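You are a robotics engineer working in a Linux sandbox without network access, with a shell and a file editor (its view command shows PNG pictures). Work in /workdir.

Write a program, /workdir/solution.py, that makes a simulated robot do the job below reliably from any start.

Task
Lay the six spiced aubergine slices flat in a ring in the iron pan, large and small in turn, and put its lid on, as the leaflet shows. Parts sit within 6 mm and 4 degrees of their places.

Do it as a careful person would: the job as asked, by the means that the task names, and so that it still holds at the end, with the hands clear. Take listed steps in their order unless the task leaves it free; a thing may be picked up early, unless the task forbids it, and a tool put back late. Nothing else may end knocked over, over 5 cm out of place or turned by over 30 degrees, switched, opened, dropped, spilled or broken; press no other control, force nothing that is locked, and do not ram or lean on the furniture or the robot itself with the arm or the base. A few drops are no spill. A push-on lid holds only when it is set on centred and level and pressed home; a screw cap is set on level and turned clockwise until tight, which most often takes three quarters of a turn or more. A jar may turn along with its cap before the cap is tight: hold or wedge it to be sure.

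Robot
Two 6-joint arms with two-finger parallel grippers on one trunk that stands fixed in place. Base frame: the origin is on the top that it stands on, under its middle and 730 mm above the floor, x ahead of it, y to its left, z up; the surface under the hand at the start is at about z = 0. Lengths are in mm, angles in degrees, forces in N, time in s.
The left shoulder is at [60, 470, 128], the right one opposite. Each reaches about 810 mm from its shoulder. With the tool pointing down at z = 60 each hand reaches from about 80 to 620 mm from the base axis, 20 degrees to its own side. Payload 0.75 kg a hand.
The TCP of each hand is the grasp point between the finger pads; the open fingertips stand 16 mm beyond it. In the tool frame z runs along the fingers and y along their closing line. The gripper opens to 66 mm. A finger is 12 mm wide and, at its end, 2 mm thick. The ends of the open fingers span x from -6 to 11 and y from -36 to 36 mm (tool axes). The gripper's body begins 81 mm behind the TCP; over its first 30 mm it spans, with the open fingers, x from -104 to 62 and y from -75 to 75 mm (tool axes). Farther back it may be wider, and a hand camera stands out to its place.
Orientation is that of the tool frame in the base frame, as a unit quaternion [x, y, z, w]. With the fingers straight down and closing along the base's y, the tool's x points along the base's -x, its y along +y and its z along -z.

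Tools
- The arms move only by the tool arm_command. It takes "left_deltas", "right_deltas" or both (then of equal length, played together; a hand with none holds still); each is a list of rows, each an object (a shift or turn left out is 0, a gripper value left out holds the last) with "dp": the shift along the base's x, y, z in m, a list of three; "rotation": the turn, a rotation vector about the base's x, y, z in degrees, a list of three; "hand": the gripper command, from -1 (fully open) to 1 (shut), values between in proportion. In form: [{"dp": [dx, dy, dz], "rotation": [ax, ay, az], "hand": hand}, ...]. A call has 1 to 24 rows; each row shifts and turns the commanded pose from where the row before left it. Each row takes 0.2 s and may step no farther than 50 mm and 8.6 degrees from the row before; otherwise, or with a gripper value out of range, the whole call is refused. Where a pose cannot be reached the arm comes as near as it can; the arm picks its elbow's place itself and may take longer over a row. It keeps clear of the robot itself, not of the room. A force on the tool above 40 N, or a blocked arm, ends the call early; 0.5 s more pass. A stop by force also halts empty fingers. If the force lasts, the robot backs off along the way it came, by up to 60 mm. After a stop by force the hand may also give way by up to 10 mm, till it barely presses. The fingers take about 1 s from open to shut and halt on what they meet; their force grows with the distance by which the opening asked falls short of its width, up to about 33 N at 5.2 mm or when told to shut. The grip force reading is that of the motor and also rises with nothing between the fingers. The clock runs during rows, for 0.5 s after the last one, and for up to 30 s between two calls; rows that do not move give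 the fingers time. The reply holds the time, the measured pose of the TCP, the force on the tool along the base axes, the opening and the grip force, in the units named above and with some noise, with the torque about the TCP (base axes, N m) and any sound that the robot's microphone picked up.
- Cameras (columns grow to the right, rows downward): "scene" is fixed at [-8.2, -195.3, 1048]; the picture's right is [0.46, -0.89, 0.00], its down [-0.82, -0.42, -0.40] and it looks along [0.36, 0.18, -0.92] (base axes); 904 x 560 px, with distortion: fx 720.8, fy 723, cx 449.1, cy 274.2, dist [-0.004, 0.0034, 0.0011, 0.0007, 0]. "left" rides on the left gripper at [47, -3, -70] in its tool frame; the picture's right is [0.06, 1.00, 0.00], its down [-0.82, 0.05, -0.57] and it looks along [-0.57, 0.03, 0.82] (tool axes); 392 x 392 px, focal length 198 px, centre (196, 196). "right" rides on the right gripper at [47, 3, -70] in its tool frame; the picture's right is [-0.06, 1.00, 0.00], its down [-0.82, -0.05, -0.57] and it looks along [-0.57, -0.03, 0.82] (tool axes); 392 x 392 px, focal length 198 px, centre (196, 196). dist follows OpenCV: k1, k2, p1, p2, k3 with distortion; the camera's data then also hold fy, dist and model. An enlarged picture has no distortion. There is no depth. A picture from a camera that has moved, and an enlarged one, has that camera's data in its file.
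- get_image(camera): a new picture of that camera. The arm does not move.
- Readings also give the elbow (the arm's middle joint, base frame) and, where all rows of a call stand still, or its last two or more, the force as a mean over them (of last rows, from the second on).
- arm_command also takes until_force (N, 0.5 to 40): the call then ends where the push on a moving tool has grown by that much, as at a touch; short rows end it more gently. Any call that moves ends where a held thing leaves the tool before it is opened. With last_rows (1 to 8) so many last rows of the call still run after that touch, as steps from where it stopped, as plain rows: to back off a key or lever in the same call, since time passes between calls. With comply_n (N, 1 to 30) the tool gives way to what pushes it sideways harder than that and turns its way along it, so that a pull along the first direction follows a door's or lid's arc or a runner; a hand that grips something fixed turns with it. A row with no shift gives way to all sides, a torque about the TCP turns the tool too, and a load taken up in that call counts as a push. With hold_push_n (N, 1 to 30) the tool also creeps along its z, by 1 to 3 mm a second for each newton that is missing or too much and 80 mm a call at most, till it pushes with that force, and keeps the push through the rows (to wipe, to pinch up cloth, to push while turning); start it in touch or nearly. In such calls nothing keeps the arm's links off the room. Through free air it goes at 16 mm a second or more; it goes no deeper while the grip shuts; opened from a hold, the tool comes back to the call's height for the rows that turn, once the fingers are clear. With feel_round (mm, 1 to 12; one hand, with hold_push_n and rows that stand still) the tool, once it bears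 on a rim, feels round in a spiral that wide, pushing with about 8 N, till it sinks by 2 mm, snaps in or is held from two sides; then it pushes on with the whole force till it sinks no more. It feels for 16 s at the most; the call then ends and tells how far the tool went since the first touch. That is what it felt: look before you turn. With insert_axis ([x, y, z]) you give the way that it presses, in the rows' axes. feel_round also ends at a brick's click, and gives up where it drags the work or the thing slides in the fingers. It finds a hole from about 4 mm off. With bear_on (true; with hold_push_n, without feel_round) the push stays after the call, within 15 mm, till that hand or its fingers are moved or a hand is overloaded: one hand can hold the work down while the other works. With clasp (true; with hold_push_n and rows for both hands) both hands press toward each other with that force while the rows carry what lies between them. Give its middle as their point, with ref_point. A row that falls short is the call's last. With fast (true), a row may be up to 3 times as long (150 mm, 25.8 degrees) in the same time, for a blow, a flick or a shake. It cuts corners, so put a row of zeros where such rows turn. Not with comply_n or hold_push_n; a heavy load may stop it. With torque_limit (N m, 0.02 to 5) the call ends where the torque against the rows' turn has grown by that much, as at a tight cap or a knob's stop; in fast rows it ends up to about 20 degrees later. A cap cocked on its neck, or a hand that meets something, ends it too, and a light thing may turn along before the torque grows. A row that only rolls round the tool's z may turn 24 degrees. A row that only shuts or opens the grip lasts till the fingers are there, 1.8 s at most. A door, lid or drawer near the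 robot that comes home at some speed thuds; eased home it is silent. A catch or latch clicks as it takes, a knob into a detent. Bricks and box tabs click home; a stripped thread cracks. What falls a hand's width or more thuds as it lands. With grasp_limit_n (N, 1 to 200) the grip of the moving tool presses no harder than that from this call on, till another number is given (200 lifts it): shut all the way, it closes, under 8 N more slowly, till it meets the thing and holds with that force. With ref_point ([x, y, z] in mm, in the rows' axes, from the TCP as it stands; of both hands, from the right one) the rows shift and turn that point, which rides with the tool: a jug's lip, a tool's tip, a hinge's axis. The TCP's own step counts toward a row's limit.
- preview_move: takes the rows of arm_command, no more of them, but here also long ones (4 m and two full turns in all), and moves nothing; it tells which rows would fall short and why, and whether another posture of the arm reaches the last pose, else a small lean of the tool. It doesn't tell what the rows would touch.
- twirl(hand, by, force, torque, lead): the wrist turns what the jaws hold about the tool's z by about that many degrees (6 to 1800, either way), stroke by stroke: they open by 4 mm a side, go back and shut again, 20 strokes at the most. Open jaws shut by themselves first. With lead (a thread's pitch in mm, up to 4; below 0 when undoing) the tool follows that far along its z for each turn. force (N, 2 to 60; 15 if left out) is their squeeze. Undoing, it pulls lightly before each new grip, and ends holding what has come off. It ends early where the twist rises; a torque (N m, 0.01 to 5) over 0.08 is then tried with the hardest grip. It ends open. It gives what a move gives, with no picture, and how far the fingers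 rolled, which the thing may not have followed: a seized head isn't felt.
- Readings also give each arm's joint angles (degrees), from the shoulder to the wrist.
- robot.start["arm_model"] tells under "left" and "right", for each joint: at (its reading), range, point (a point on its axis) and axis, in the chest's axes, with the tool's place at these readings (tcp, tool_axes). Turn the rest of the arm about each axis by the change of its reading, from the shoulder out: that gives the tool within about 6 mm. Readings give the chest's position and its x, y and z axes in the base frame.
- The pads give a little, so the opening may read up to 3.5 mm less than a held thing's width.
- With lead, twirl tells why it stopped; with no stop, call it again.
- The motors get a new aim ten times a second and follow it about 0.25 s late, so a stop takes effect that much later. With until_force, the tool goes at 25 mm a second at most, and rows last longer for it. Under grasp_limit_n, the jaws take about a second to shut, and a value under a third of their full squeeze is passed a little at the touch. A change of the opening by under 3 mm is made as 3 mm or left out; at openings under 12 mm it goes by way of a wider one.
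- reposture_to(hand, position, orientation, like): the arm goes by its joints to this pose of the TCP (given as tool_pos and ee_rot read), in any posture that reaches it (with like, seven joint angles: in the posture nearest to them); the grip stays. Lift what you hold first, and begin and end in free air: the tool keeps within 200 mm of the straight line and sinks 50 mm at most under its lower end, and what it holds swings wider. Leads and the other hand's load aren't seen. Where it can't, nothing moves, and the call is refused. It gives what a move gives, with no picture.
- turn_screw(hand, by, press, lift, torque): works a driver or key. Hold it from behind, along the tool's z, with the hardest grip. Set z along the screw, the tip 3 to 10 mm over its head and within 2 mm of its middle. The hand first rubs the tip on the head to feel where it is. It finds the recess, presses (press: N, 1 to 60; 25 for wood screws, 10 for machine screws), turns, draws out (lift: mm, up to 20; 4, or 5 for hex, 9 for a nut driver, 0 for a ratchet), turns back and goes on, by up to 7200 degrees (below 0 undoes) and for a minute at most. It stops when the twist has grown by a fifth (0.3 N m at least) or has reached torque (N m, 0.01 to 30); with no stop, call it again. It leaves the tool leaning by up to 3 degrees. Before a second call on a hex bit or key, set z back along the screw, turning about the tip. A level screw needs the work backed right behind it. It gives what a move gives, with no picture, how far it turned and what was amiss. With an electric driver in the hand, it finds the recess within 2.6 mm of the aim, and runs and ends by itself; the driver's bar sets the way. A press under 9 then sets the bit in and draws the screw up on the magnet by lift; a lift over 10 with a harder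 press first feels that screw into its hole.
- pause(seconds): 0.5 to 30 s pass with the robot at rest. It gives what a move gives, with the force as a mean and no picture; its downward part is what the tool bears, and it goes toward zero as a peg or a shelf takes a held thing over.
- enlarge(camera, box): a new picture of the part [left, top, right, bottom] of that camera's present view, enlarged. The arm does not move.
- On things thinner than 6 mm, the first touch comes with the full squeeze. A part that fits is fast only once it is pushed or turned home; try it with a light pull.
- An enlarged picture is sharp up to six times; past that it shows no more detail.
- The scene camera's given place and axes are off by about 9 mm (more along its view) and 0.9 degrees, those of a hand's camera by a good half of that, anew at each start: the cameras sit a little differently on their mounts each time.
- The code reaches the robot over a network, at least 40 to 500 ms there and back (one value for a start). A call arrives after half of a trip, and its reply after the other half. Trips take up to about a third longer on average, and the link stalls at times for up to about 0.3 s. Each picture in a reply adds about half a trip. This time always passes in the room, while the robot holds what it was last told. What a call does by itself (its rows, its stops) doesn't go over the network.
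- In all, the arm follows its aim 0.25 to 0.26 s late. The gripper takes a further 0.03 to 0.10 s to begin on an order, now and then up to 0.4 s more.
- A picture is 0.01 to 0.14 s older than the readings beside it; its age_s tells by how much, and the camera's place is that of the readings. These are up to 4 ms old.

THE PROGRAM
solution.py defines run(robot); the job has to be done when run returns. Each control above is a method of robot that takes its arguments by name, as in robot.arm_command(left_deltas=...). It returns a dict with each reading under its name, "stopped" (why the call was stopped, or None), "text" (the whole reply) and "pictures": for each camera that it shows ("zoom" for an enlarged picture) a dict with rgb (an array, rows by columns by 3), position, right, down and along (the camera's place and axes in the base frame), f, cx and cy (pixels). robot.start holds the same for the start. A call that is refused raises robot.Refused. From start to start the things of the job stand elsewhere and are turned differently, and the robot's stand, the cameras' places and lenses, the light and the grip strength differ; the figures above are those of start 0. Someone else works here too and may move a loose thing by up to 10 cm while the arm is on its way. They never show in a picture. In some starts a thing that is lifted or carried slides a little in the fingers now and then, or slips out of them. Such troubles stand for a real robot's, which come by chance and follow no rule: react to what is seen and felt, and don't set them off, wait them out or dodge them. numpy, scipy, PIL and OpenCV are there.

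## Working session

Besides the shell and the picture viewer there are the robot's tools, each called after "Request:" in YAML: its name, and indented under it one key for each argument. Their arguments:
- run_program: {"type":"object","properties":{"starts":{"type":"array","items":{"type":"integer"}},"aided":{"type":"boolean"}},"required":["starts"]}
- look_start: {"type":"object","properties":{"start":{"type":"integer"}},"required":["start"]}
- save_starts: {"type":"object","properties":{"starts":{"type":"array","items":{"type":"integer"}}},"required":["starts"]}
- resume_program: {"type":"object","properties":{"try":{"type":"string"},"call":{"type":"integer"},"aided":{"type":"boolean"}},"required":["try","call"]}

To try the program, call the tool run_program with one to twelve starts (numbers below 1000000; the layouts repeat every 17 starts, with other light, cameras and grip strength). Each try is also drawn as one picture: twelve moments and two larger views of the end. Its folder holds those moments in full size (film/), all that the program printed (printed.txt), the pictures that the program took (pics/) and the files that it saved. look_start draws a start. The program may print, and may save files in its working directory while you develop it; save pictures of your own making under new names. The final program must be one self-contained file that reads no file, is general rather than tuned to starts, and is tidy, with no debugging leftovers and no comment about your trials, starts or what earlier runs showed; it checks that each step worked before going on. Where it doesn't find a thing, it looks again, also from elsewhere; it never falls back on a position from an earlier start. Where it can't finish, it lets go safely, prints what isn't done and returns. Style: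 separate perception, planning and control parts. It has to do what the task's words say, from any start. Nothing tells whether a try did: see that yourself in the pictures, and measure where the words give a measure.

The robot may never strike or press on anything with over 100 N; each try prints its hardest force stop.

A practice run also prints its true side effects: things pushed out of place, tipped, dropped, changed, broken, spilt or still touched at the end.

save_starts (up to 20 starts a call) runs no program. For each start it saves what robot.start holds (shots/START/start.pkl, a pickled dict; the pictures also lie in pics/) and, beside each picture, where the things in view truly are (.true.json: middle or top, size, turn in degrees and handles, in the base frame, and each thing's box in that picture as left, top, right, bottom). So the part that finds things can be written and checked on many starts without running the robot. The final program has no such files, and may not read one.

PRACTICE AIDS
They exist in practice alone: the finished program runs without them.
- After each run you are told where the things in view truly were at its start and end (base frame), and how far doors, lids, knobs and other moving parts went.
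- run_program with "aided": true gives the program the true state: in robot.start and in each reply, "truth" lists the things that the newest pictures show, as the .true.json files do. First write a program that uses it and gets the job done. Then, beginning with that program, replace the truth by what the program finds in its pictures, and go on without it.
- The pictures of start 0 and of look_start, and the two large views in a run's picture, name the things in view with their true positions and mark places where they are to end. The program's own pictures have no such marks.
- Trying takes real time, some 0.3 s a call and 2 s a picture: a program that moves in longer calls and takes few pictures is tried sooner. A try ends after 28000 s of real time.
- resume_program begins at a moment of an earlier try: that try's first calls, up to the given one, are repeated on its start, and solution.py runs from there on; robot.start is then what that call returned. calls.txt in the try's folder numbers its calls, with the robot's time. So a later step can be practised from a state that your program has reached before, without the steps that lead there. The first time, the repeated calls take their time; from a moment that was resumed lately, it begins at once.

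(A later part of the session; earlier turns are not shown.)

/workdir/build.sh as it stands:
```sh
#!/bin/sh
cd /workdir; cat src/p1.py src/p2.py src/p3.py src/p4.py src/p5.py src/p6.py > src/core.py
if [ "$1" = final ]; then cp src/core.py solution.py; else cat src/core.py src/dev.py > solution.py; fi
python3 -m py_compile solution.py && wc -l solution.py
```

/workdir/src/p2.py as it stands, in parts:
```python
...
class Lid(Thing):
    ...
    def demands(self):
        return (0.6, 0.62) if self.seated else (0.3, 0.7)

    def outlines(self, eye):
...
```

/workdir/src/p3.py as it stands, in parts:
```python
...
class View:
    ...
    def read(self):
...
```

```bash
cd /workdir; cat src/p4.py src/p5.py
```

```text
# ---------------------------------------------------------------------------
# Planning
# ---------------------------------------------------------------------------

RING_RADIUS = 64.0

# How a kind of thing is handled: where it is pinched above its origin, how far
# it may hang below its origin, the grip force, and how high the hand comes in.
# Taking and laying go in stages: after a look, the hand goes to a height above
# the end, to within a distance.
Handling = namedtuple("Handling", "pinch_height overhang force hover taking laying")
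HANDLING = {
    Slice: Handling(2.0, 9.0, 4.0, 70.0, ((22, 1.8), (0, 1.8)), ((26, 1.8), (4, 1.3))),
    Lid: Handling(38.0, 13.0, 200.0, 70.0, ((32, 3.0), (0, 1.5)), ((20, 2.0), (11, 1.5))),
}

Slot = namedtuple("Slot", "size bearing")
SLOTS = ([Slot("large", k * 120 * DEG) for k in range(3)]
         + [Slot("small", (k * 120 + 60) * DEG) for k in range(3)])


def slot_place(scene, slot):
    local = spin(slot.bearing * UP) @ [RING_RADIUS, 0, Slice.HALF_HEIGHT]
    return transform(scene.pose(scene.pan), local)


def lid_place(scene):
    return scene.place(scene.pan) + Pan.LID_SEAT * UP


def miss(scene, thing, place):
    """How far a thing lies from a place; far, unless it lies flat and at that height."""
    params = scene.belief[thing]
    if thing.held_by or abs(params[2] - place[2]) > 5 or norm(params[3:5]) > 12 * DEG:
        return np.inf
    return norm(params[:2] - place[:2])


def occupant(scene, slot, tolerance):
    """The slice that fills a slot, or None."""
    place = slot_place(scene, slot)
    return next((thing for thing in scene.slices
                 if thing.size == slot.size and miss(scene, thing, place) < tolerance), None)


def obstructed(scene, thing, place):
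    """Whether another slice lies where a slice is to go."""
    return isinstance(thing, Slice) and any(
        norm((scene.place(other) - place)[:2]) < other.radius + thing.radius + 1
        for other in scene.slices if other is not thing and not other.held_by)


def free_slots(scene, slots, thing):
    """Those of some slots that suit a slice and that no other one is in the way of."""
    return [slot for slot in slots
            if slot.size == thing.size and not obstructed(scene, thing, slot_place(scene, slot))]


def confirmed(scene, thing):
    """Whether the last picture bore out where a thing is.

    From close by, too little shows of the pan and of a lid on it; then the
    slices in their slots stand in for them.
    """
    if thing is scene.pan or thing is scene.lid and thing.on_pan:
        placed = [occupant(scene, slot, 8.0) for slot in SLOTS]
        return thing.in_view or sum(other.in_view for other in placed if other) >= 2
    return thing.in_view


def gripped_width(thing):
    return 2 * (thing.radius if isinstance(thing, Slice) else Lid.KNOB_RADIUS)


def taking_opening(scene, thing):
    """Wide where there is room, narrow between the slices in the pan."""
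    return min(FULL_OPENING, gripped_width(thing) + (8 if thing in scene.contents() else 20))


def leaving_opening(thing):
    return gripped_width(thing) + (6 if isinstance(thing, Slice) else 20)


def gripper_points(opening):
    """Points on the fingers, the camera and the gripper's body, in the tool frame."""
    fingers = [(x, side * (opening / 2 + y), 16 - back)
               for back in (0, 4, 8, 13, 20, 28, 36, 45, 55, 68, 82)
               for x in np.linspace(-2 - 0.36 * back, 8 + 0.21 * back, 3)
               for y in (0, 2 + 0.43 * back) for side in (-1, 1)]
    camera = [(47 + x, y, -59) for x in (-11, 0, 11) for y in (-13, 0, 13)]
    body = [(x, y, -81) for x in np.linspace(-104, 62, 9) for y in np.linspace(-75, 75, 9)]
    return np.array(fingers + camera + body)


class Planner:
    """Chooses poses for one hand that it reaches with ease and that leave room round it."""

    PINCH = np.array([3.0, 0.0, 10.0])
    LEANS = np.array([0, 9, 17, 25]) * DEG
    JOINT_MARGIN = np.array([10, 10, 33, 10, 10, 10]) * DEG
    WANTED_ROOM = 9.0

    def __init__(self, scene, side):
        self.scene, self.side, self.chain = scene, side, scene.errors[side].chain

    def bearing(self, place):
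        return np.arctan2(*(place - self.chain.shoulder)[1::-1])

    def distance(self, place):
        return norm((place - self.chain.shoulder)[:2])

    def posture_cost(self, tool):
        joints = self.scene.joints_for(self.side, tool, self.chain.home)
        if joints is None:
            return np.inf
        margin = np.abs(joints[:, None] - self.chain.limits).min(axis=1)
        elbow = self.chain.links(joints)[2][2]
        jutting = SIDES[self.side] * (elbow - self.chain.shoulder)[1]
        if (margin < 0.55 * self.JOINT_MARGIN).any() or jutting > 40 or joints[4] < 15 * DEG:
            return np.inf
        cramped = np.maximum(self.JOINT_MARGIN - margin, 0) / (4 * DEG)
        return ((cramped ** 2).sum() + (max(jutting - 10, 0) / 8) ** 2
                + (joints[5] / (50 * DEG)) ** 2 + (joints[3] / (25 * DEG)) ** 2)

    def crowding_cost(self, tool, opening, thing=None):
        points = transform(tool, gripper_points(opening))
        room = self.scene.clearance(points, but=[thing]).min()
        if room < -2:
            return np.inf
        return (max(self.WANTED_ROOM - room, 0) ** 2 / 2
                + (max(points[:, 0].max() - FARTHEST_AHEAD + 15, 0) / 10) ** 2)

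    def cost(self, tool, opening, thing):
        """The cost of a pose at a thing, together with that of coming in from above."""
        cost = self.crowding_cost(tool, opening, thing)
        for height in (HANDLING[type(thing)].hover * 0.8, 0):
            if cost < np.inf:
                cost += self.posture_cost(raised(tool, height)) / 2
        return cost

    def grip(self, thing, heading, lean):
        """The tool's pose in a thing's frame when it is pinched."""
        pinch = HANDLING[type(thing)].pinch_height * UP
        return frame(pinch, tool_axes(heading, lean)) @ frame(-self.PINCH)

    def best_grip(self, thing, pose, opening, lean):
        """(cost, grip) for a thing that lies at a pose."""
        grips = [self.grip(thing, self.bearing(pose[:3, 3]) + turn * DEG, lean)
                 for turn in range(-90, 91, 10)]
        return min(((self.cost(pose @ grip, opening, thing), grip) for grip in grips),
                   key=lambda option: option[0])

    def taking(self, thing, lean):
        return self.best_grip(thing, self.scene.pose(thing), taking_opening(self.scene, thing), lean)

    def transfer(self, things, place):
        """Which of some alike things to take to a place and with what lean, or None.

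        A thing stays level only if the hand leans the same at both ends.
        """
        options = []
        for lean in self.LEANS:
            laying = self.best_grip(things[0], frame(place), leaving_opening(things[0]), lean)[0]
            options += [(laying + self.taking(thing, lean)[0] + (lean / (15 * DEG)) ** 2, thing, lean)
                        for thing in things if laying < np.inf]
        cost, thing, lean = min(options, key=lambda option: option[0], default=(np.inf, None, 0))
        return (thing, lean) if cost < np.inf else None

    def laying_turn(self, thing, place):
        """By how much to turn a held thing about the vertical to set it down at a place."""
        grip = inverse(self.scene.in_hand(thing))
        heading = np.arctan2(-grip[0, 1], grip[1, 1])
        turns = self.bearing(place) - heading + np.arange(-90, 91, 5) * DEG
        costs = [self.cost(frame(place, spin(turn * UP)) @ grip, leaving_opening(thing), thing)
                 for turn in turns]
        if min(costs) == np.inf:
            raise Trouble("there is no room to set it down")
        return turns[np.argmin(costs)]

    def viewpoint(self, place, distance, turn):
        """A pose from which the camera sees a place just above the fingertips, or None."""
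        sight = np.array([-np.sin(23 * DEG), 0, np.cos(23 * DEG)])
        aim = self.scene.errors[self.side].mount[:3, 3] + distance * sight
        options = []
        for lean in (0, 12, 24, -12, -24):
            for aside in (0, -20, 20, -45, 45):
                axes = tool_axes(self.bearing(place) + turn + aside * DEG, lean * DEG)
                tool = frame(place - axes @ aim, axes)
                cost = self.posture_cost(tool) + self.crowding_cost(tool, FULL_OPENING)
                options.append((cost + (lean / 12) ** 2 + (aside / 12) ** 2, tool))
        cost, tool = min(options, key=lambda option: option[0])
        return tool if cost < np.inf else None

    def rest(self, turn=0.0):
        """A pose above the hand's own end of the table."""
        place = self.chain.shoulder * [1, 0.85, 0] + [330, 0, 210]
        return frame(place, tool_axes(self.bearing(place) + turn, 0))


# ---------------------------------------------------------------------------
# Control
# ---------------------------------------------------------------------------

class Arm:
    """Drives one soft arm to given joint readings.

    Each joint trails its command by its friction and by a sag that depends on
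    posture and load, so the command leads by as much. The sag is learnt from
    where each move ends.
    """

    FRICTION = np.array([0.28, 0.7, 0.35, 0.1, 0.1, 0.22]) * DEG
    MOST_ROWS, ROW_TURN, LEAD_STEP = 24, 6 * DEG, 0.45 * DEG

    def __init__(self, robot, side, chain):
        self.robot, self.side, self.chain = robot, side, chain
        self.sag, self.way, self.lead = np.zeros(6), np.zeros(6), np.zeros(6)
        self.read(robot.start)
        self.command = None

    def read(self, reply):
        """Take the joint angles from a reply, refined by the finer reading of the TCP."""
        joints = np.array(reply[self.side + "_joint angles"])[self.chain.moving] * DEG
        tool, axes, points = self.chain.links(joints)
        shift = reply[self.side + "_tool_pos"] - tool[:3, 3]
        self.joints = joints + shift @ np.linalg.pinv(np.cross(axes, tool[:3, 3] - points))
        self.opening = reply[self.side + "_width"]

    def take_over(self):
        """Command the present pose outright, so that rows count from a known pose."""
        self.command, like = self.chain.pose(self.joints), np.zeros(7)
        like[self.chain.moving] = self.joints / DEG
        self.read(self.robot.reposture_to(
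            hand=self.side, position=self.command[:3, 3].tolist(), like=like.tolist(),
            orientation=Rotation.from_matrix(self.command[:3, :3]).as_quat().tolist()))

    def send(self, rows, **options):
        for first in range(0, len(rows), self.MOST_ROWS):
            part = {self.side + "_deltas": rows[first:first + self.MOST_ROWS]}
            reply = self.robot.arm_command(**part, **options)
            self.read(reply)
            if reply["stopped"] or "out of reach" in reply["text"]:
                self.command, self.lead = self.chain.pose(self.joints), np.zeros(6)
                raise Trouble(reply["stopped"] or "the arm fell short")

    def follow(self, commands):
        rows = []
        for joints in commands:
            pose = self.chain.pose(joints)
            shift, turn = gap_between(self.command, pose)
            count = int(max(norm(shift) / 48, norm(turn) / (8.3 * DEG))) + 1
            rows += [{"dp": (shift / count / 1000).tolist(),
                      "rotation": (turn / count / DEG).tolist()}] * count
            self.command = pose
        self.send(rows)

    def line_to(self, goal, row_length):
        """Joint angles along the straight line to a goal, easing in and out."""
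        start = self.chain.pose(self.joints)
        shift, turn = gap_between(start, self.chain.pose(goal))
        count = int(1.5 * max(norm(shift) / row_length, norm(turn) / self.ROW_TURN)) + 1
        path = [self.joints]
        for share in np.arange(1, count + 1) / count:
            share = share ** 2 * (3 - 2 * share)
            pose = frame(start[:3, 3] + share * shift, spin(share * turn) @ start[:3, :3])
            path.append(self.chain.solve(pose, path[-1]))
            if path[-1] is None:
                raise Trouble("the way there is out of reach")

    def glide(self, goal, row_length, learn=True):
        if self.command is None:
            self.take_over()
        path, commands = self.line_to(goal, row_length), []
        # Over a short way the sag hardly changes, and a miss is mostly chance.
        gain = 0.7 if len(path) > 2 else 0.45
        path = np.vstack([path] + [path[-1:]] * 2)
        for step, joints in zip(np.diff(path, axis=0), path[1:]):
            self.way = np.where(np.abs(step) > 0.04 * DEG, np.sign(step), self.way)
            change = self.sag + self.way * self.FRICTION - self.lead
            self.lead = self.lead + np.clip(change, -self.LEAD_STEP, self.LEAD_STEP)
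            commands.append(joints + self.lead)
        self.follow(commands)
        if learn:
            sag = commands[-1] - self.joints - self.way * self.FRICTION
            self.sag = self.sag + gain * np.clip(sag - self.sag, -2 * DEG, 2 * DEG)

    def off_by(self, goal):
        """The TCP's distance from a goal, with height counting for less."""
        return norm((self.chain.pose(goal) - self.chain.pose(self.joints))[:3, 3] * [1, 1, 0.65])

    def set_opening(self, opening, force=200.0):
        hand = float(np.clip(1 - 2 * opening / FULL_OPENING, -1, 1))
        self.send([{"hand": hand}] + [{"dp": [0, 0, 0]}] * 2, grasp_limit_n=force)


class Hand:
    """One arm with its gripper and camera, moved by where things truly are."""

    # Fingertips and loads cross the table above this height.
    CLEAR_HEIGHT = 82.0
    QUICK, GENTLE = 36.0, 14.0

    def __init__(self, robot, arm, scene):
        self.robot, self.arm, self.scene, self.side = robot, arm, scene, arm.side
        self.planner = Planner(scene, arm.side)
        self.load, self.empty_sag = None, arm.sag

    def tool(self):
        return self.scene.tool(self.side, self.arm.joints)

    def shoot(self):
        return self.robot.get_image(camera=self.side)["pictures"][self.side]

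    def calibrate(self):
        """Find the camera's place, with other ground behind the fingers if they show badly."""
        errors = self.scene.errors[self.side]
        for turn in (0, 35, -35):
            if errors.mount_match < 0.92:
                self.travel(self.planner.rest(turn * DEG * SIDES[self.side]))
                errors.calibrate(Picture(self.shoot()), self.arm.opening)

    def look(self):
        self.scene.observe(self.side, self.shoot(), self.arm.joints, self.arm.opening)

    def look_at(self, place, distance=300.0, turn=0.0):
        tool = self.planner.viewpoint(np.asarray(place, float), distance, turn)
        if tool is not None:
            self.travel(tool)
            if not self.load and self.arm.opening < FULL_OPENING - 2:
                self.arm.set_opening(FULL_OPENING)
            self.look()

    def move(self, tool, within=np.inf, pace=GENTLE, learn=True):
        """Go straight to a pose, and correct until the tool is that near to it."""
        goal = self.scene.joints_for(self.side, tool, self.arm.joints)
        if goal is None:
            raise Trouble("a pose is out of reach")
        for concession in (0, 0, 0, 0.3, 0.8, 2, 5):
            self.arm.glide(goal, pace, learn)
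            if self.arm.off_by(goal) < within + concession:
                return
        raise Trouble("the hand does not get there")

    def lowest_point(self, tool):
        lowest = transform(tool, gripper_points(self.arm.opening))[:, 2].min()
        if self.load:
            below = HANDLING[type(self.load)].overhang
            lowest = min(lowest, (tool @ self.scene.in_hand(self.load))[2, 3] - below)
        return lowest

    def cleared(self, tool):
        """A pose, raised if need be so that all it carries is above the things."""
        return raised(tool, max(self.CLEAR_HEIGHT - self.lowest_point(tool), 0))

    def rise(self):
        if self.lowest_point(self.tool()) < self.CLEAR_HEIGHT - 3:
            self.move(self.cleared(self.tool()), within=6)

    def travel(self, tool):
        self.rise()
        self.move(self.cleared(tool), pace=self.QUICK)

    def holds(self):
        return self.load is not None and abs(self.arm.opening - gripped_width(self.load)) < 9

    def take(self, thing, lean):
        """Come down on a thing, looking at it on the way, and lift it."""
        scene, handling = self.scene, HANDLING[type(thing)]
        cost, grip = self.planner.taking(thing, lean)
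        if cost == np.inf:
            raise Trouble("there is no room to grip it")
        self.travel(raised(scene.pose(thing) @ grip, handling.hover))
        self.arm.set_opening(taking_opening(scene, thing))
        planned = scene.place(thing)
        for height, within in handling.taking:
            self.look()
            if thing not in scene.things() or not confirmed(scene, thing):
                scene.forget(thing)
                raise Trouble("it is no longer there")
            if norm(scene.place(thing) - planned) > 15:
                raise Trouble("it has been moved")
            self.move(raised(scene.pose(thing) @ grip, height), within)
        self.arm.set_opening(0, handling.force)
        scene.attach(thing, self.side, self.arm.joints)
        self.load, self.empty_sag = thing, self.arm.sag
        if not self.holds():
            raise Trouble("the fingers missed it")
        self.rise()

    def lay(self, find_place, pan_just_seen):
        """Set the load down at a place in or on the pan, looking at both on the way."""
        scene, thing = self.scene, self.load
        handling, planned = HANDLING[type(thing)], find_place()
        turn = spin(self.planner.laying_turn(thing, planned) * UP)

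        def above(height):
            return frame(find_place() + height * UP, turn) @ inverse(scene.in_hand(thing))

        self.travel(above(handling.laying[0][0]))
        for stage, (height, within) in enumerate(handling.laying):
            self.look()
            if not self.holds():
                raise Trouble("it slipped out")
            pan_is_there = stage > 0 or pan_just_seen or confirmed(scene, scene.pan)
            if not pan_is_there or norm(find_place() - planned) > 15:
                raise Trouble("the pan is not where it was")
            if obstructed(scene, thing, find_place()):
                raise Trouble("its place is taken")
            self.move(above(height), within)
        self.set_down(above(0), find_place()[2])

    def set_down(self, tool, height):
        """Lower the load the last bit, let it take its own weight, and let go."""
        thing = self.load
        self.move(raised(tool, -1), learn=False)
        if isinstance(thing, Lid):
            self.arm.sag = self.empty_sag
            self.arm.glide(self.arm.joints, self.GENTLE, learn=False)
        joints = self.arm.joints
        self.arm.set_opening(leaving_opening(thing), HANDLING[type(thing)].force)
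        self.scene.detach(thing, joints, height)
        self.load = None
        self.move(raised(self.tool(), 25))
        self.rise()

    def recover(self):
        """After trouble: note a lost load, and get clear of the things."""
        if self.load and not self.holds():
            self.scene.forget(self.load)
            self.arm.set_opening(gripped_width(self.load) + 6)
            self.load, self.arm.sag = None, self.empty_sag
        self.rise()

    def put_down(self, place):
        """Set the load down at a free place where millimetres do not count."""
        turn = spin(self.planner.laying_turn(self.load, place) * UP)
        tool = frame(place, turn) @ inverse(self.scene.in_hand(self.load))
        self.travel(tool)
        self.move(raised(tool, 8), within=3)
        self.set_down(tool, place[2])

    def put_back(self):
        """Return the load, if there is one, to where it was taken from."""
        if self.holds():
            self.put_down(self.scene.place(self.load))

    def retire(self):
        """Leave the middle of the table to the other hand; a load stays low."""
        rest = self.planner.rest()
        if self.load:
            self.travel(frame(rest[:3, 3] * [1, 0.9, 0], self.tool()[:3, :3]))
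        elif SIDES[self.side] * (rest - self.tool())[1, 3] > 20 or self.tool()[2, 3] < 150:
            self.travel(rest)
```

```bash
cd /workdir; cat src/p6.py src/dev.py src/faults.py src/lab.py; cat tmp/lidlab.py; cat tmp/lim; ls runs | tail -50
```

```text
# ---------------------------------------------------------------------------
# The job
# ---------------------------------------------------------------------------

class Job:
    """Large slices, small slices, lid: each step is checked and redone if need be."""

    # Spots that the hands look at in turn, with y counted toward the hand's own side.
    MIDDLE_SPOTS = [(350, 30), (350, 170), (350, -110), (230, 30), (450, 30)]
    SIDE_SPOTS = [(350, 280), (290, 330), (430, 220), (230, 170), (450, 400), (350, 30),
                  (220, 30), (350, -110), (350, 480)]
    SLICE_AIM, LID_AIM, ALLOWED = 3.7, 4.5, 5.5
    MOST_STEPS, MOST_TROUBLES = 45, 12

    def __init__(self, robot):
        start, arms, errors = robot.start, {}, {}
        for side in SIDES:
            chain = Chain(start["arm_model"][side], np.array(start["chest position"]))
            picture = Picture(start["pictures"][side])
            arms[side] = Arm(robot, side, chain)
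            errors[side] = ArmErrors(chain, chain.tool, picture.read_camera)
            errors[side].calibrate(picture, arms[side].opening)
        self.scene = Scene(errors)
        self.hands = [Hand(robot, arms[side], self.scene) for side in SIDES]
        self.hand, self.acquainted = self.hands[0], []
        self.tries = dict.fromkeys(SLOTS + ["lid"], 0)
        self.ring_done = self.lid_done = False
        self.lid_home, self.lid_was_lifted = None, False

    def run(self):
        """Take step after step; after trouble, get clear and look the pan over first."""
        troubles, troubled = 0, False
        for _ in range(self.MOST_STEPS):
            try:
                if troubled:
                    self.hand.recover()
                    self.survey()
                    troubled = False
                if self.ring_done:
                    self.lid_step()
                else:
                    self.ring_step()
            except Trouble as trouble:
                print("Trouble:", trouble)
                troubles, troubled = troubles + 1, True
            if self.lid_done or troubles > self.MOST_TROUBLES:
                return

    def finish(self):
        for hand in sorted(self.hands, key=lambda hand: hand is not self.hand):
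            for action in (hand.recover, hand.put_back, hand.retire):
                try:
                    action()
                except Trouble as trouble:
                    print("While clearing the hands:", trouble)
        parts = {"the ring of slices": self.ring_done, "the lid": self.lid_done}
        undone = [name for name, done in parts.items() if not done]
        print("Not done: " + " and ".join(undone) if undone else "Done.")

    # Finding things

    def use(self, hand):
        """Make a hand the working one; it first learns its errors from views of the pan."""
        if hand is not self.hand or not self.acquainted:
            self.other(hand).retire()
        self.hand = hand
        if hand not in self.acquainted:
            hand.calibrate()
            self.find_pan()
            for distance, turn in ((280, -35), (230, 35)):
                self.look_at(self.scene.pan, distance, turn)
            self.acquainted.append(hand)

    def use_loaded_hand(self):
        self.use(next(hand for hand in self.hands if hand.load))

    def other(self, hand):
        return next(other for other in self.hands if other is not hand)

    def load(self):
        return self.hands[0].load or self.hands[1].load

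    def look_at(self, thing, distance=300, turn=0):
        self.hand.look_at(self.scene.place(thing), distance, turn * DEG)

    def search(self, spots, found):
        for x, y in spots:
            self.hand.look_at([x, y * SIDES[self.hand.side], BOARD_TOP])
            if found():
                return True
        return False

    def find(self, found, name):
        """Look about with one hand and then the other until something has been found."""
        if found():
            return
        for hand in (self.hand, self.other(self.hand)):
            self.use(hand)
            if self.search(self.SIDE_SPOTS, found):
                return
        raise Trouble(name + " is not to be seen")

    def find_pan(self):
        scene = self.scene

        def seen():
            return scene.pan is not None and scene.pan.in_view

        if scene.pan:
            self.look_at(scene.pan)
        if not (seen() or self.search(self.MIDDLE_SPOTS, seen)):
            raise Trouble("the pan is not to be seen")
        for turn in (50, -50, 20, -20, 80, -80):
            if scene.pan.handles_found:
                return
            self.look_at(scene.pan, 300, turn)
        raise Trouble("the pan's handles are not to be seen")

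    def survey(self):
        """Look the pan over with an empty hand, and forget the slices that are not in it."""
        scene = self.scene
        self.use(self.other(self.hand) if self.hand.load else self.hand)
        scene.pan.handles_found &= scene.pan.covered
        self.find_pan()
        unseen = set(scene.contents())
        for turn in (-30, 30):
            self.look_at(scene.pan, 230, turn)
            unseen = {thing for thing in unseen if not thing.in_view}
        if not scene.pan.covered:
            for thing in unseen:
                scene.forget(thing)

    # Moving things

    def pick(self, things, place):
        """Get one of some things into a hand that can take it to a place."""
        if self.load():
            self.use_loaded_hand()
            return
        start = self.scene.place(things[0])
        for hand in sorted(self.hands, key=lambda hand: hand.planner.distance(start)
                           - 150 * (hand is self.hand)):
            plan = hand.planner.transfer(things, place)
            if plan:
                self.use(hand)
                hand.take(*plan)
                return
        raise Trouble("neither hand can take it there")

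    def bring(self, things, target, find_place):
        """Take one of some things to its target; one still held has waited out a survey."""
        held = self.load() is not None
        self.pick(things, find_place())
        self.hand.lay(find_place, pan_just_seen=held)
        self.tries[target] += 1

    def tolerance(self, target):
        """Aim well inside the allowance, but do not fuss for ever."""
        if self.tries[target] >= 3 or target != "lid" and self.ring_done:
            return self.ALLOWED
        return self.LID_AIM if target == "lid" else self.SLICE_AIM

    # The ring

    def open_slots(self):
        return [slot for slot in SLOTS if not occupant(self.scene, slot, self.tolerance(slot))]

    def loose_slices(self, size=None):
        placed = [occupant(self.scene, slot, self.tolerance(slot)) for slot in SLOTS]
        return [thing for thing in self.scene.slices
                if thing not in placed and size in (None, thing.size)]

    def next_slices(self):
        """The slices to choose from: one that is held, or astray in the pan, goes first."""
        scene = self.scene
        if self.load():
            return [self.load()]
        astray = [thing for thing in self.loose_slices() if thing in scene.contents()
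                  and free_slots(scene, self.open_slots(), thing)]
        if astray:
            return [max(astray, key=lambda thing: scene.place(thing)[2])]
        size = self.open_slots()[0].size
        self.find(lambda: self.loose_slices(size), "a " + size + " slice")
        return self.loose_slices(size)

    def ring_step(self):
        """Lay one slice, or see that the whole ring is right."""
        scene = self.scene
        self.use(self.hand)
        if not scene.pan.handles_found or not self.open_slots():
            self.survey()
            self.ring_done = not self.open_slots()
            return
        if len(scene.slices) < SLICE_COUNT and not self.load():
            self.search(self.SIDE_SPOTS, lambda: len(scene.slices) >= SLICE_COUNT)
            if not self.open_slots():
                return
        things = self.next_slices()
        slots = free_slots(scene, self.open_slots(), things[0])
        if not slots:
            if self.load():
                self.use_loaded_hand()
                self.hand.put_back()
            raise Trouble("no place is free for it")
        if things[0] in scene.contents():
            slot = min(slots, key=lambda s: norm(slot_place(scene, s) - scene.place(things[0])))
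        else:
            slot = max(slots, key=lambda s: self.hands[0].planner.distance(slot_place(scene, s)))
        self.bring(things, slot, lambda: slot_place(scene, slot))
        self.hand.look()

    # The lid

    def inspect_lid(self):
        """Look at the lid from several sides; whether it was seen."""
        sights = 0
        for turn in (-25, 25, 0):
            self.look_at(self.scene.lid, 260, turn)
            sights += self.scene.lid.in_view
            if sights > self.scene.lid.on_pan:
                break
        return sights > 0

    def ring_is_disturbed(self):
        """Whether a slice has left its place; the lid comes off for that only once."""
        if not self.open_slots() or self.scene.pan.covered and self.lid_was_lifted:
            return False
        self.survey()
        return bool(self.open_slots())

    def reopen_ring(self):
        """Go back to the ring, with the lid out of the way."""
        scene = self.scene
        if scene.lid and scene.pan.covered:
            self.pick([scene.lid], self.lid_home)
            self.hand.put_down(self.lid_home)
            self.lid_was_lifted = True
        self.ring_done = False
        self.survey()

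    def lid_step(self):
        """Put the lid on, or see that it sits right over a ring that is still right."""
        scene = self.scene
        if not scene.lid_wanted:
            self.use(self.other(self.hand))
            scene.lid_wanted = True
        self.find(lambda: scene.lid, "the lid")
        if not self.load():
            if not self.inspect_lid():
                scene.forget(scene.lid)
                return
            if self.lid_home is None:
                self.lid_home = scene.place(scene.lid)
            if self.ring_is_disturbed():
                self.reopen_ring()
                return
            self.lid_done = miss(scene, scene.lid, lid_place(scene)) < self.tolerance("lid")
        if not self.lid_done:
            self.bring([scene.lid], "lid", lambda: lid_place(scene))


def run(robot):
    job = Job(robot)
    try:
        job.run()
    except robot.Refused as refusal:
        print("The robot refused a call:", refusal)
    finally:
        job.finish()


# DEV ONLY
import pickle, traceback, time as _time
np.set_printoptions(suppress=True, precision=1, linewidth=220)
EV = []; _S = {}
def _wrap(cls, name, before=None, after=None):
    f = getattr(cls, name)
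    def g(self, *a, **k):
        b = before(self, *a, **k) if before else None
        try:
            return f(self, *a, **k)
        finally:
            if after: after(self, b, *a, **k)
    setattr(cls, name, g)
_LINES = []
def _p(*a): _LINES.append(' '.join(str(x) for x in a))
def _nm(t): return getattr(t, 'size', type(t).__name__)[:3]
_SG = []
_wrap(View, 'fuse', lambda self, s: _SG.extend(s))
def _obs_b(self, side, shot, joints, opening):
    _SG.clear(); EV.append(('observe', side, shot, joints, opening, self.lid_wanted, _S.get('truth'))); return self.tool(side, joints)
def _obs_a(self, b, side, shot, joints, opening):
    t = self.tool(side, joints); h = [x for x in self.things() if x.held_by]
    _p('  pic', sum(e[0] == 'observe' for e in EV) - 1, 't=%.0f' % _S['t'], side[0], t[:3, 3], 'd', t[:3, 3] - b[:3, 3], 'n=%d' % len(self.slices), ' '.join('%s:%.2f/%.2f' % (_nm(s.thing), s.seen, s.match) for s in _SG),
       *(['held', self.in_hand(h[0])[:3, 3], self.belief[h[0]][3:5] / DEG] if h else []))
_wrap(Scene, 'observe', _obs_b, _obs_a)
_wrap(ArmErrors, 'calibrate', None, lambda self, b, pic, op: (EV.append(('mount', self.chain.shoulder[1] > 0, self.mount)), _p('MOUNT %.2f' % self.mount_match, (inverse(self.read_mount) @ self.mount)[:3, 3])))
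_wrap(Scene, 'attach', lambda self, t, side, j: EV.append(('attach', self.place(t), isinstance(t, Lid), side, j)))
_wrap(Scene, 'observe', lambda *a: _S.update(obs=True), lambda *a: _S.update(obs=False))
_wrap(Scene, 'forget', lambda self, t: (not _S.get('obs')) and t in self.belief.index and EV.append(('forget', type(t).__name__, self.place(t))))
_wrap(Scene, 'detach', lambda self, t, j, h: EV.append(('detach', j, h)))
_wrap(Arm, 'glide', lambda self, *a, **k: (self.joints, np.array([self.sag, self.sag]), self.off_by(a[0])),
      lambda self, b, goal, *a, **k: (EV.append(('glide', self.side, b[0], goal, b[1], self.joints)), _S.setdefault('g', []).append('%.0f>%.1f' % (b[2], self.off_by(goal)))))
def _mv(self, b, *a, **k): _p('    move', ' '.join(_S.pop('g', [])))
_wrap(Hand, 'move', None, _mv)
_wrap(Hand, 'take', lambda self, t, lean: _p('TAKE', _nm(t), self.scene.belief[t] / [1, 1, 1, DEG, DEG, DEG, 1], 'lean', round(lean / DEG), 'cost %.1f' % self.planner.taking(t, lean)[0]), lambda self, b, *a: _p('  width', self.arm.opening))
def _rep(sc):
    if sc.pan:
        _p('  EST', [round(float(min([miss(sc, t, slot_place(sc, s)) for t in sc.slices] + [99])), 1) for s in SLOTS], 'pan', sc.belief[sc.pan][[0, 1, 5]] / [1, 1, DEG], *(['lid', sc.place(sc.lid) - lid_place(sc), sc.belief[sc.lid][3:5] / DEG] if sc.lid else []))
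_wrap(Job, 'bring', None, lambda self, b, *a: _rep(self.scene))
_wrap(Job, 'finish', lambda self: _rep(self.scene))
class _R:
    def __init__(s, r): s.r = r; s.start = r.start; s.Refused = r.Refused
    def __getattr__(s, n):
        def f(**k):
            r = getattr(s.r, n)(**k); _S['t'] = r.get('time_s', _S.get('t', 0)); _S['truth'] = r.get('truth', _S.get('truth')); _S['n'] = _S.get('n', 0) + 1
            if n == 'arm_command':
                EV.append(('call', k, {a: b for a, b in r.items() if a != 'truth'}))
                for l in r['text'].split('\n'):
                    if not l.startswith(('left_', 'right_', 'time_s', 'chest', 'hardest', 'stops so', 'left joints', 'right joints')): _p('  !!', _S['n'], l[:200])
            return r
        return f
def _score(truth):
    pan=next(t for t in truth if t['name']=='iron pan'); c=np.array(pan['centre'][:2]); out=[]
    for size,off in (('large',0),('small',60)):
        for k in range(3):
            a=np.radians(pan['yaw']+off+120*k); p=c+64*np.array([np.cos(a),np.sin(a)])
            out.append(min([np.linalg.norm(np.array(t['centre'][:2])-p)+(50 if abs(t['centre'][2]-25)>2 or t.get('tilt',0)>3 else 0) for t in truth if t['name'].startswith(size)]+[99]))
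    lid=[t for t in truth if 'lid' in t['name']]
    return np.array(out),(np.array(lid[0]['centre'])-pan['centre']-[0,0,50],lid[0].get('tilt')) if lid else None
_run = run
_print = print
def print(*a): _p('>>', *a); _print(*a)
def run(robot):
    EV.clear(); _LINES.clear(); _S.clear(); _S['t'] = 0
    EV.append(('start', dict(robot.start)))
    try: _run(_R(robot))
    except Exception: _print(traceback.format_exc()[-1200:])
    try: _print('TRUE', *_score(_S['truth']))
    except Exception: pass
    _print('takes', sum(l.startswith('TAKE') for l in _LINES), 'warn', sum('!!' in l for l in _LINES), *[l for l in _LINES if 'EST' in l][-1:])
    open('dev.txt', 'w').write('\n'.join(_LINES) + '\n'); pickle.dump(EV, open('ev.pkl', 'wb'))

# DEV ONLY: faults
PLANS = %PLANS%
_F = {}
def _fault_init(start):
    key = int(abs(start['right_tool_pos'][0]) * 10 + abs(start['left_tool_pos'][1]) * 1000)
    _F.clear(); _F.update(rng=np.random.default_rng(key), lays={'Slice': 0, 'Lid': 0}, takes={'Slice': 0, 'Lid': 0}, plan=PLANS)
def _dir(r): a = _F['rng'].uniform(0, 2 * np.pi); return np.array([np.cos(a), np.sin(a)]) * _F['rng'].uniform(*r)
_lay = Hand.lay
def _lay2(self, find_place, **kw):
    kind = type(self.load).__name__; n = _F['lays'][kind]; _F['lays'][kind] += 1
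    f = _F['plan'].get(('lay', kind, n))
    if f and f[0] == 'drop':
        _F['drop'] = (_F['rng'].uniform(*f[1]), self.arm); print('FAULT drop', kind, round(_F['drop'][0], 2))
    if f and f[0] == 'mislay':
        d = np.r_[_dir(f[1]), 0]; print('FAULT mislay', kind, d)
        return _lay(self, lambda: find_place() + d, **kw)
    if f and f[0] == 'pan':
        d = _dir(f[1]); a = _F['rng'].uniform(-20, 20) * DEG; sc = self.scene; c = sc.place(sc.pan); print('FAULT pan', d, round(a / DEG))
        for t in [sc.pan] + list(sc.contents()):
            i = sc.belief.index[t]; sc.belief.mean[i[:2]] = (spin(a * UP) @ (sc.place(t) - c) + c)[:2] + d
        sc.belief.mean[sc.belief.index[sc.pan][5]] += a
    return _lay(self, find_place, **kw)
Hand.lay = _lay2
_take = Hand.take
def _take2(self, thing, lean):
    kind = type(thing).__name__; n = _F['takes'][kind]; _F['takes'][kind] += 1
    f = _F['plan'].get(('take', kind, n)); sc = self.scene
    if f:
        d = _dir(f[1]); print('FAULT', f[0], kind, d)
        for t in ([thing] if f[0] == 'one' else [t for t in sc.slices if t not in sc.contents()]):
            sc.belief.mean[sc.belief.index[t][:2]] += d
    return _take(self, thing, lean)
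Hand.take = _take2
_send = Arm.send
def _send2(self, rows, **o):
    if 'drop' in _F and len(rows) > 9 and sum(norm(np.array(r.get('dp', [0, 0, 0])[:2])) for r in rows) > 0.06:
        share, arm = _F.pop('drop'); way = np.cumsum([norm(np.array(r['dp'])) for r in rows])
        k = max(int(np.searchsorted(way, share * way[-1])) - 2, 0)
        rows = [dict(r) for r in rows[:k + 3]]; rows[k]['hand'] = -1.0
        _send(self, rows); _send(self, [{'hand': 1.0}] + [{'dp': [0, 0, 0]}] * 2)
        self.command = None; self.lead = np.zeros(6)
        raise Trouble('fake slip')
    return _send(self, rows, **o)
Arm.send = _send2
_run1 = run
def run(robot):
    _fault_init(robot.start); _run1(robot)

# DEV ONLY: lid drop lab
def _lab(robot):
    job = Job(robot); sc = job.scene; rng = np.random.default_rng(int(abs(robot.start['right_tool_pos'][0]) * 10 + abs(robot.start['left_tool_pos'][1]) * 1000))
    job.open_slots = lambda: []
    job.hand = job.hands[1]; job.use(job.hand); sc.lid_wanted = True; hand = job.hand
    _c = globals()['confirmed']; globals()['confirmed'] = lambda s, t: True
    for d in rng.permutation([18, 28, 40, 55, 70, 90, 115]):
        try:
            job.find(lambda: sc.lid, 'lid'); job.pick([sc.lid], lid_place(sc)); hand = job.hand
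            a = rng.uniform(-115, -75) * DEG; place = lid_place(sc) + d * np.array([np.cos(a), np.sin(a), 0])
            turn = spin(hand.planner.laying_turn(sc.lid, lid_place(sc)) * UP)
            hand.travel(frame(place, turn) @ inverse(sc.in_hand(sc.lid)))
            hand.arm.set_opening(66); hand.arm.set_opening(55); hand.recover(); 
            if hand.load: sc.forget(hand.load); hand.load = None; hand.arm.sag = hand.empty_sag
            hand.move(raised(hand.tool(), 50))
            n0 = sum(e[0] == 'observe' for e in EV)
            job.survey()
            for spot in job.SIDE_SPOTS[2:4]: hand.look_at([spot[0], -spot[1], 12])
            job.look_at(sc.pan)
            tl = next(t for t in _S['truth'] if 'lid' in t['name']); tp = next(t for t in _S['truth'] if 'iron pan' in t['name'])
            off = np.array(tl['centre']) - tp['centre']; tilt = np.cross(UP, unit(off * [1, 1, 0])) * tl.get('tilt', 0) * DEG
            origin = sc.place(sc.pan) + [0, 0, 22] + off - 23 * spin(tilt)[:, 2]
            print('DROP', d, 'pic', n0, 'off', round(norm(off[:2])), 'z', tl['centre'][2], 'tilt', tl.get('tilt'), 'found', sc.lid and (sc.lid.on_pan, sc.place(sc.lid) - origin))
            if not sc.lid or norm(sc.place(sc.lid) - origin) > 6:
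                if sc.lid: sc.forget(sc.lid)
                sc.lid = sc.add(Lid(False), origin, tilt); sc.belief.put(sc.lid, sc.belief[sc.lid], [2, 2, 2, .02, .02, .001, .1]); EV.append(('cheat', sc.belief[sc.lid]))
                sc.lid_wanted = False
            job.pick([sc.lid], lid_place(sc)); sc.lid_wanted = True
        except Trouble as t:
            print('T', t); hand.recover()
    globals()['confirmed'] = _c
_run = _lab
from replay import *
import glob,time
def truth(e,name): return next((t for t in e[6] or [] if name in t['name']),None)
def true_pose(sc,tl,tp):
    off=np.array(tl['centre'])-tp['centre']; d=norm(off[:2]); tilt=np.cross(UP,unit(off*[1,1,0]))*tl.get('tilt',0)*DEG*(-1 if d<40 else 1)
    return frame(sc.place(sc.pan)+[0,0,22]+off-23*spin(tilt)[:,2],spin(tilt)),d
VERB='-v' in sys.argv
for d in sorted(sum([glob.glob('/workdir/runs/'+a) for a in sys.argv[1:]],[])):
    run=d.split('/')[-1]; out=[]; st={}
    def pre(k,sc,e):
        if sc.lid and sc.lid.held_by and e[4]>50: sc.forget(sc.lid)
        if k>5 and '024' in run: e_=list(e); sc.lid_wanted=True
    def cb(k,sc,e,sg):
        tl,tp=truth(e,'lid') or st.get('l'),truth(e,'iron pan') or st.get('p'); st['l'],st['p']=tl,tp
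        if not sc.lid_wanted or sc.lid and sc.lid.held_by or not tl: return
        P,dd=true_pose(sc,tl,tp)
        if abs(dd-st.get('d',-9))>2: out.append('\n  [%.0f,%d]'%(dd,tl.get('tilt',0)))
        st['d']=dd
        s=[s for s in sg if s.thing is sc.lid]
        if s:
            c=transform(sc.pose(sc.lid),[0,0,43])-transform(P,[0,0,43])
            out.append('%d:%s%.2f(%.0f)'%(k,'S' if sc.lid.seated else 'P' if sc.lid.on_pan else '',s[0].match,norm(c)))
        else: out.append('%d:-'%k)
    t=time.time(); replay(run,cb,pre,stop=70); print(run,*out,'%.0fs'%(time.time()-t),flush=True)
#!/bin/sh
ulimit -v 2500000; export OMP_NUM_THREADS=1 OPENBLAS_NUM_THREADS=1; exec timeout 500 python3 "$@"
014_start16
016_start11
016_start13
016_start2
016_start6
017_start0
017_start1
017_start3
017_start4
018_start5
019_start0
019_start1
019_start3
019_start4
020_start0
020_start1
020_start4
020_start5
020_start7
020_start8
021_start0
021_start1
021_start4
021_start7
021_start8
021_start9
022_start300
022_start301
022_start302
022_start303
022_start304
022_start305
022_start306
022_start307
022_start308
022_start309
022_start310
022_start311
023_start320
023_start321
023_start322
023_start323
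023_start324
023_start325
023_start326
023_start327
024_start330
024_start331
024_start332
024_start333
```

```bash
cd /workdir; python3 - <<'P'
s=open('src/p2.py').read()
s=s.replace("""        return (0.6, 0.62) if self.seated else (0.3, 0.7)
""","""        return (0.6, 0.62) if self.seated else (0.3, 0.66 if self.on_pan else 0.7)
""")
open('src/p2.py','w').write(s)
P
./build.sh; cd tmp; cat replay.py; time ./lim lidlab.py '023*'
```

```text
1849 solution.py
import sys, pickle, numpy as np, cv2
sys.path.insert(0,'/workdir/src'); sys.path.insert(0,'/workdir/tmp')
import core as C
from core import *
np.set_printoptions(suppress=True, precision=1, linewidth=220)
def load(run): return pickle.load(open(f'/workdir/runs/{run}/ev.pkl','rb'))
SG=[]
_f=View.fuse
def _fuse(self,s): SG.extend(s); return _f(self,s)
View.fuse=_fuse
def nm(t): return getattr(t,'size',type(t).__name__)[:3]
class R: pass
def mkscene(start):
    r=R(); r.start=start
    return Job(r).scene
def replay(run, cb=None, pre=None, stop=None):
    EV=load(run); sc=mkscene(EV[0][1]); k=-1
    for e in EV[1:]:
        if e[0]=='observe':
            k+=1
            if stop is not None and k>stop: break
            _,side,shot,joints,opening,lw,truth=e[:7]
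            sc.lid_wanted=lw; SG.clear()
            for t in sc.things():
                if t.held_by==side and abs(opening-gripped_width(t))>5: sc.forget(t)
            if pre: pre(k,sc,e)
            sc.observe(side,shot,joints,opening)
            if cb: cb(k,sc,e,list(SG))
        elif e[0]=='forget':
            c=[t for t in sc.things() if type(t).__name__==e[1]]
            if c:
                t=min(c,key=lambda t:norm(sc.place(t)-e[2]))
                if norm(sc.place(t)-e[2])<10: sc.forget(t)
        elif e[0]=='mount':
            sc.errors['left' if e[1] else 'right'].mount=e[2]
        elif e[0]=='attach':
            _,place,is_lid,side,j=e
            t=sc.lid if is_lid else min(sc.slices,key=lambda t:norm(sc.place(t)-place))
            if t is None:
                if run.startswith('024'): continue
                break
            sc.attach(t,side,j)
        elif e[0]=='detach':
            t=next(t for t in sc.things() if t.held_by); sc.detach(t,e[1],e[2])
    return sc
def view_of(sc,e):
    _,side,shot,joints,opening=e[:5]
    pic=Picture(shot); er=sc.errors[side]
    j=er.chain.solve(pic.read_camera@inverse(er.read_mount),joints)
    for corners in Fingers(opening,0).corners: pic.cover(pic.project(er.mount,corners))
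    return View(sc,side,j,pic)
def draw(sc,e,sg,Z=2,label=''):
    v=view_of(sc,e); im=cv2.resize(np.array(e[2]['rgb'])[:,:,::-1].copy(),None,fx=Z,fy=Z,interpolation=cv2.INTER_CUBIC)
    im=(255*(im/255.)**0.75).astype(np.uint8)
    for t in sc.things():
        if t.held_by and t.held_by!=e[1]: continue
        view=inverse(sc.pose(t))@v.camera(t)
        for l in t.outlines(view[:3,3]):
            for p in v.picture.project(view,l.points+sc.belief[t][6]*l.outward):
                if abs(p).max()<1000: cv2.circle(im,tuple((p*Z).round().astype(int)),1,(255,0,255) if isinstance(t,Lid) else (255,128,0),-1)
    for s in sg:
        for m,c in zip(s.marks,s.clear):
            if c: cv2.circle(im,tuple((m*Z).round().astype(int)),2,(0,255,0),1)
    cv2.putText(im,label,(4,14),0,0.5,(0,0,255),1)
    return im
def sheet(ims,out,cols=None):
    cols=cols or (2 if len(ims)<5 else 3)
    while len(ims)%cols: ims.append(ims[0]*0)
    im=np.vstack([np.hstack(ims[i:i+cols]) for i in range(0,len(ims),cols)]); f=min(1,1800/im.shape[1]); cv2.imwrite(out,cv2.resize(im,None,fx=f,fy=f,interpolation=cv2.INTER_AREA))
def line(k,sc,e,sg):
    h=[x for x in sc.things() if x.held_by]
    return ' '.join(map(str,['pic',k,e[1][0],sc.tool(e[1],e[3])[:3,3],'n=%d'%len(sc.slices),' '.join('%s:%.2f/%.2f'%(nm(s.thing),s.seen,s.match) for s in sg)]+(['held',sc.in_hand(h[0])[:3,3],sc.belief[h[0]][3:5]/DEG] if h else [])))
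if __name__=='__main__':
    ims=[]
    for a in sys.argv[2:]:
        run,ks=a.split(':'); ks=list(map(int,ks.split(',')))
        def cb(k,sc,e,sg):
            if k in ks: print(line(k,sc,e,sg)); ims.append(draw(sc,e,sg,label=f'{run} {k}'))
        replay(run,cb,stop=max(ks))
    sheet(ims,sys.argv[1])
023_start320 
  [370,0] 40:0.97(8) 41:0.99(8) 42:0.98(7) 43:1.00(6) 
  [167,16] 44:- 45:- 46:- 47:0.87(3) 48:0.71(13) 49:0.87(4) 50:0.94(3) 51:- 52:0.94(3) 53:0.97(3) 54:0.86(2) 55:0.86(2) 
  [0,0] 58:S0.87(1) 59:S0.87(1) 18s
023_start321 
  [320,0] 44:0.91(5) 45:1.00(5) 46:0.96(5) 47:0.98(5) 
  [87,22] 48:P0.69(10) 49:- 50:P0.66(7) 51:P0.82(7) 52:- 53:- 54:- 55:- 56:- 57:P0.71(5) 58:P0.74(4) 59:P0.76(4) 60:- 61:- 62:- 63:- 64:- 65:- 66:P0.68(3) 67:P0.69(3) 68:- 69:- 70:- 26s
023_start322 
  [350,0] 40:0.93(8) 41:0.99(7) 42:0.95(7) 43:0.99(7) 
  [143,17] 44:0.95(4) 45:0.83(4) 46:- 47:0.94(3) 48:0.77(3) 49:0.78(3) 
  [1,0] 52:S0.90(2) 53:S0.82(2) 14s
023_start323 
  [301,0] 40:0.91(2) 41:0.97(2) 42:0.96(2) 43:0.99(3) 
  [150,16] 44:0.97(0) 45:- 46:- 47:0.88(0) 48:0.87(0) 49:0.82(0) 
  [2,0] 52:S0.76(1) 53:S0.79(1) 15s
023_start324 
  [295,0] 44:0.92(1) 45:0.89(2) 46:0.98(2) 47:1.00(2) 
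  [159,16] 48:- 49:- 50:- 51:0.81(12) 52:0.78(11) 53:0.70(9) 54:0.74(4) 55:- 56:0.95(2) 57:0.85(2) 58:0.81(1) 59:0.85(1) 
  [1,0] 62:S0.78(2) 63:S0.84(1) 19s
023_start325 
  [366,0] 40:0.96(4) 41:0.97(4) 42:0.96(4) 43:1.00(4) 
  [139,17] 44:0.97(2) 45:0.93(2) 46:0.96(2) 47:0.90(2) 48:0.74(2) 49:0.78(2) 
  [2,0] 52:S0.82(1) 53:S0.80(1) 15s
023_start326 
  [338,0] 40:0.99(2) 41:0.98(2) 42:0.97(1) 43:1.00(1) 
  [85,22] 44:- 45:- 46:- 47:- 48:- 49:- 50:- 51:- 52:- 53:P0.70(2) 54:P0.76(2) 55:- 56:- 57:- 58:- 59:- 60:- 61:P0.75(1) 62:P0.68(1) 63:- 64:- 65:- 66:- 67:- 68:P0.71(1) 69:P0.67(2) 70:P0.67(2) 28s
023_start327 
  [356,0] 40:- 41:0.70(7) 42:- 43:0.95(7) 44:0.97(7) 45:1.00(8) 
  [157,16] 46:0.96(3) 47:- 48:- 49:0.97(3) 50:0.77(3) 51:0.84(3) 
  [1,0] 54:S0.88(1) 55:S0.89(1) 15s
real	2m28.718s
user	2m25.758s
sys	0m1.994s
```

```bash
cd /workdir/tmp; time ./lim lidlab.py '022*'
```

```text
022_start300 
  [346,0] 40:0.98(3) 41:0.98(2) 42:0.96(2) 43:1.00(2) 
  [3,0] 46:S0.86(1) 47:S0.89(1) 10s
022_start301 
  [307,0] 40:0.90(3) 41:0.97(2) 42:0.96(2) 43:1.00(2) 
  [2,0] 46:S0.84(2) 47:S0.83(2) 10s
022_start302 
  [320,0] 40:0.95(10) 41:0.96(11) 42:- 43:- 44:- 45:0.97(11) 46:0.99(11) 
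  [3,0] 49:S0.87(1) 50:S0.84(1) 12s
022_start303 
  [370,0] 40:0.94(6) 41:0.95(7) 42:0.98(5) 43:1.00(4) 
  [0,0] 46:S0.95(1) 47:S0.78(1) 10s
022_start304 
  [320,0] 40:0.92(4) 41:0.99(4) 42:0.96(4) 43:0.98(4) 
  [326,0] 44:- 45:- 46:- 47:0.93(4) 48:0.97(4) 49:0.96(4) 50:1.00(4) 
  [0,0] 53:S0.92(1) 54:S0.79(1) 15s
022_start305 
  [350,0] 40:0.90(7) 41:0.99(6) 42:0.96(6) 43:0.98(6) 
  [3,0] 46:S0.89(1) 47:S0.82(1) 10s
022_start306 
  [301,0] 40:0.97(3) 41:0.95(2) 42:0.96(3) 43:1.00(3) 
  [1,0] 46:S0.86(1) 47:S0.75(1) 48:S0.82(1) 11s
022_start307 
  [295,0] 53:0.92(2) 54:0.92(2) 55:0.95(3) 56:0.99(3) 
  [1,0] 59:S0.86(2) 60:S0.79(1) 13s
022_start308 
  [366,0] 40:0.95(4) 41:0.91(4) 42:0.99(4) 43:1.00(3) 
  [2,0] 46:S0.85(1) 47:S0.83(1) 12s
022_start309 
  [338,0] 40:0.93(1) 41:0.99(1) 42:0.97(1) 43:1.00(1) 
  [1,0] 46:S0.90(1) 47:S0.86(1) 11s
022_start310 
  [356,0] 44:0.94(4) 45:0.95(5) 46:0.98(5) 47:1.00(6) 
  [0,0] 50:S0.94(1) 51:S0.83(1) 11s
022_start311 
  [337,0] 40:0.94(3) 41:0.97(3) 42:0.98(4) 43:1.00(4) 
  [3,0] 46:S0.82(1) 47:S0.75(1) 11s
real	2m16.146s
user	2m13.280s
sys	0m2.314s
```

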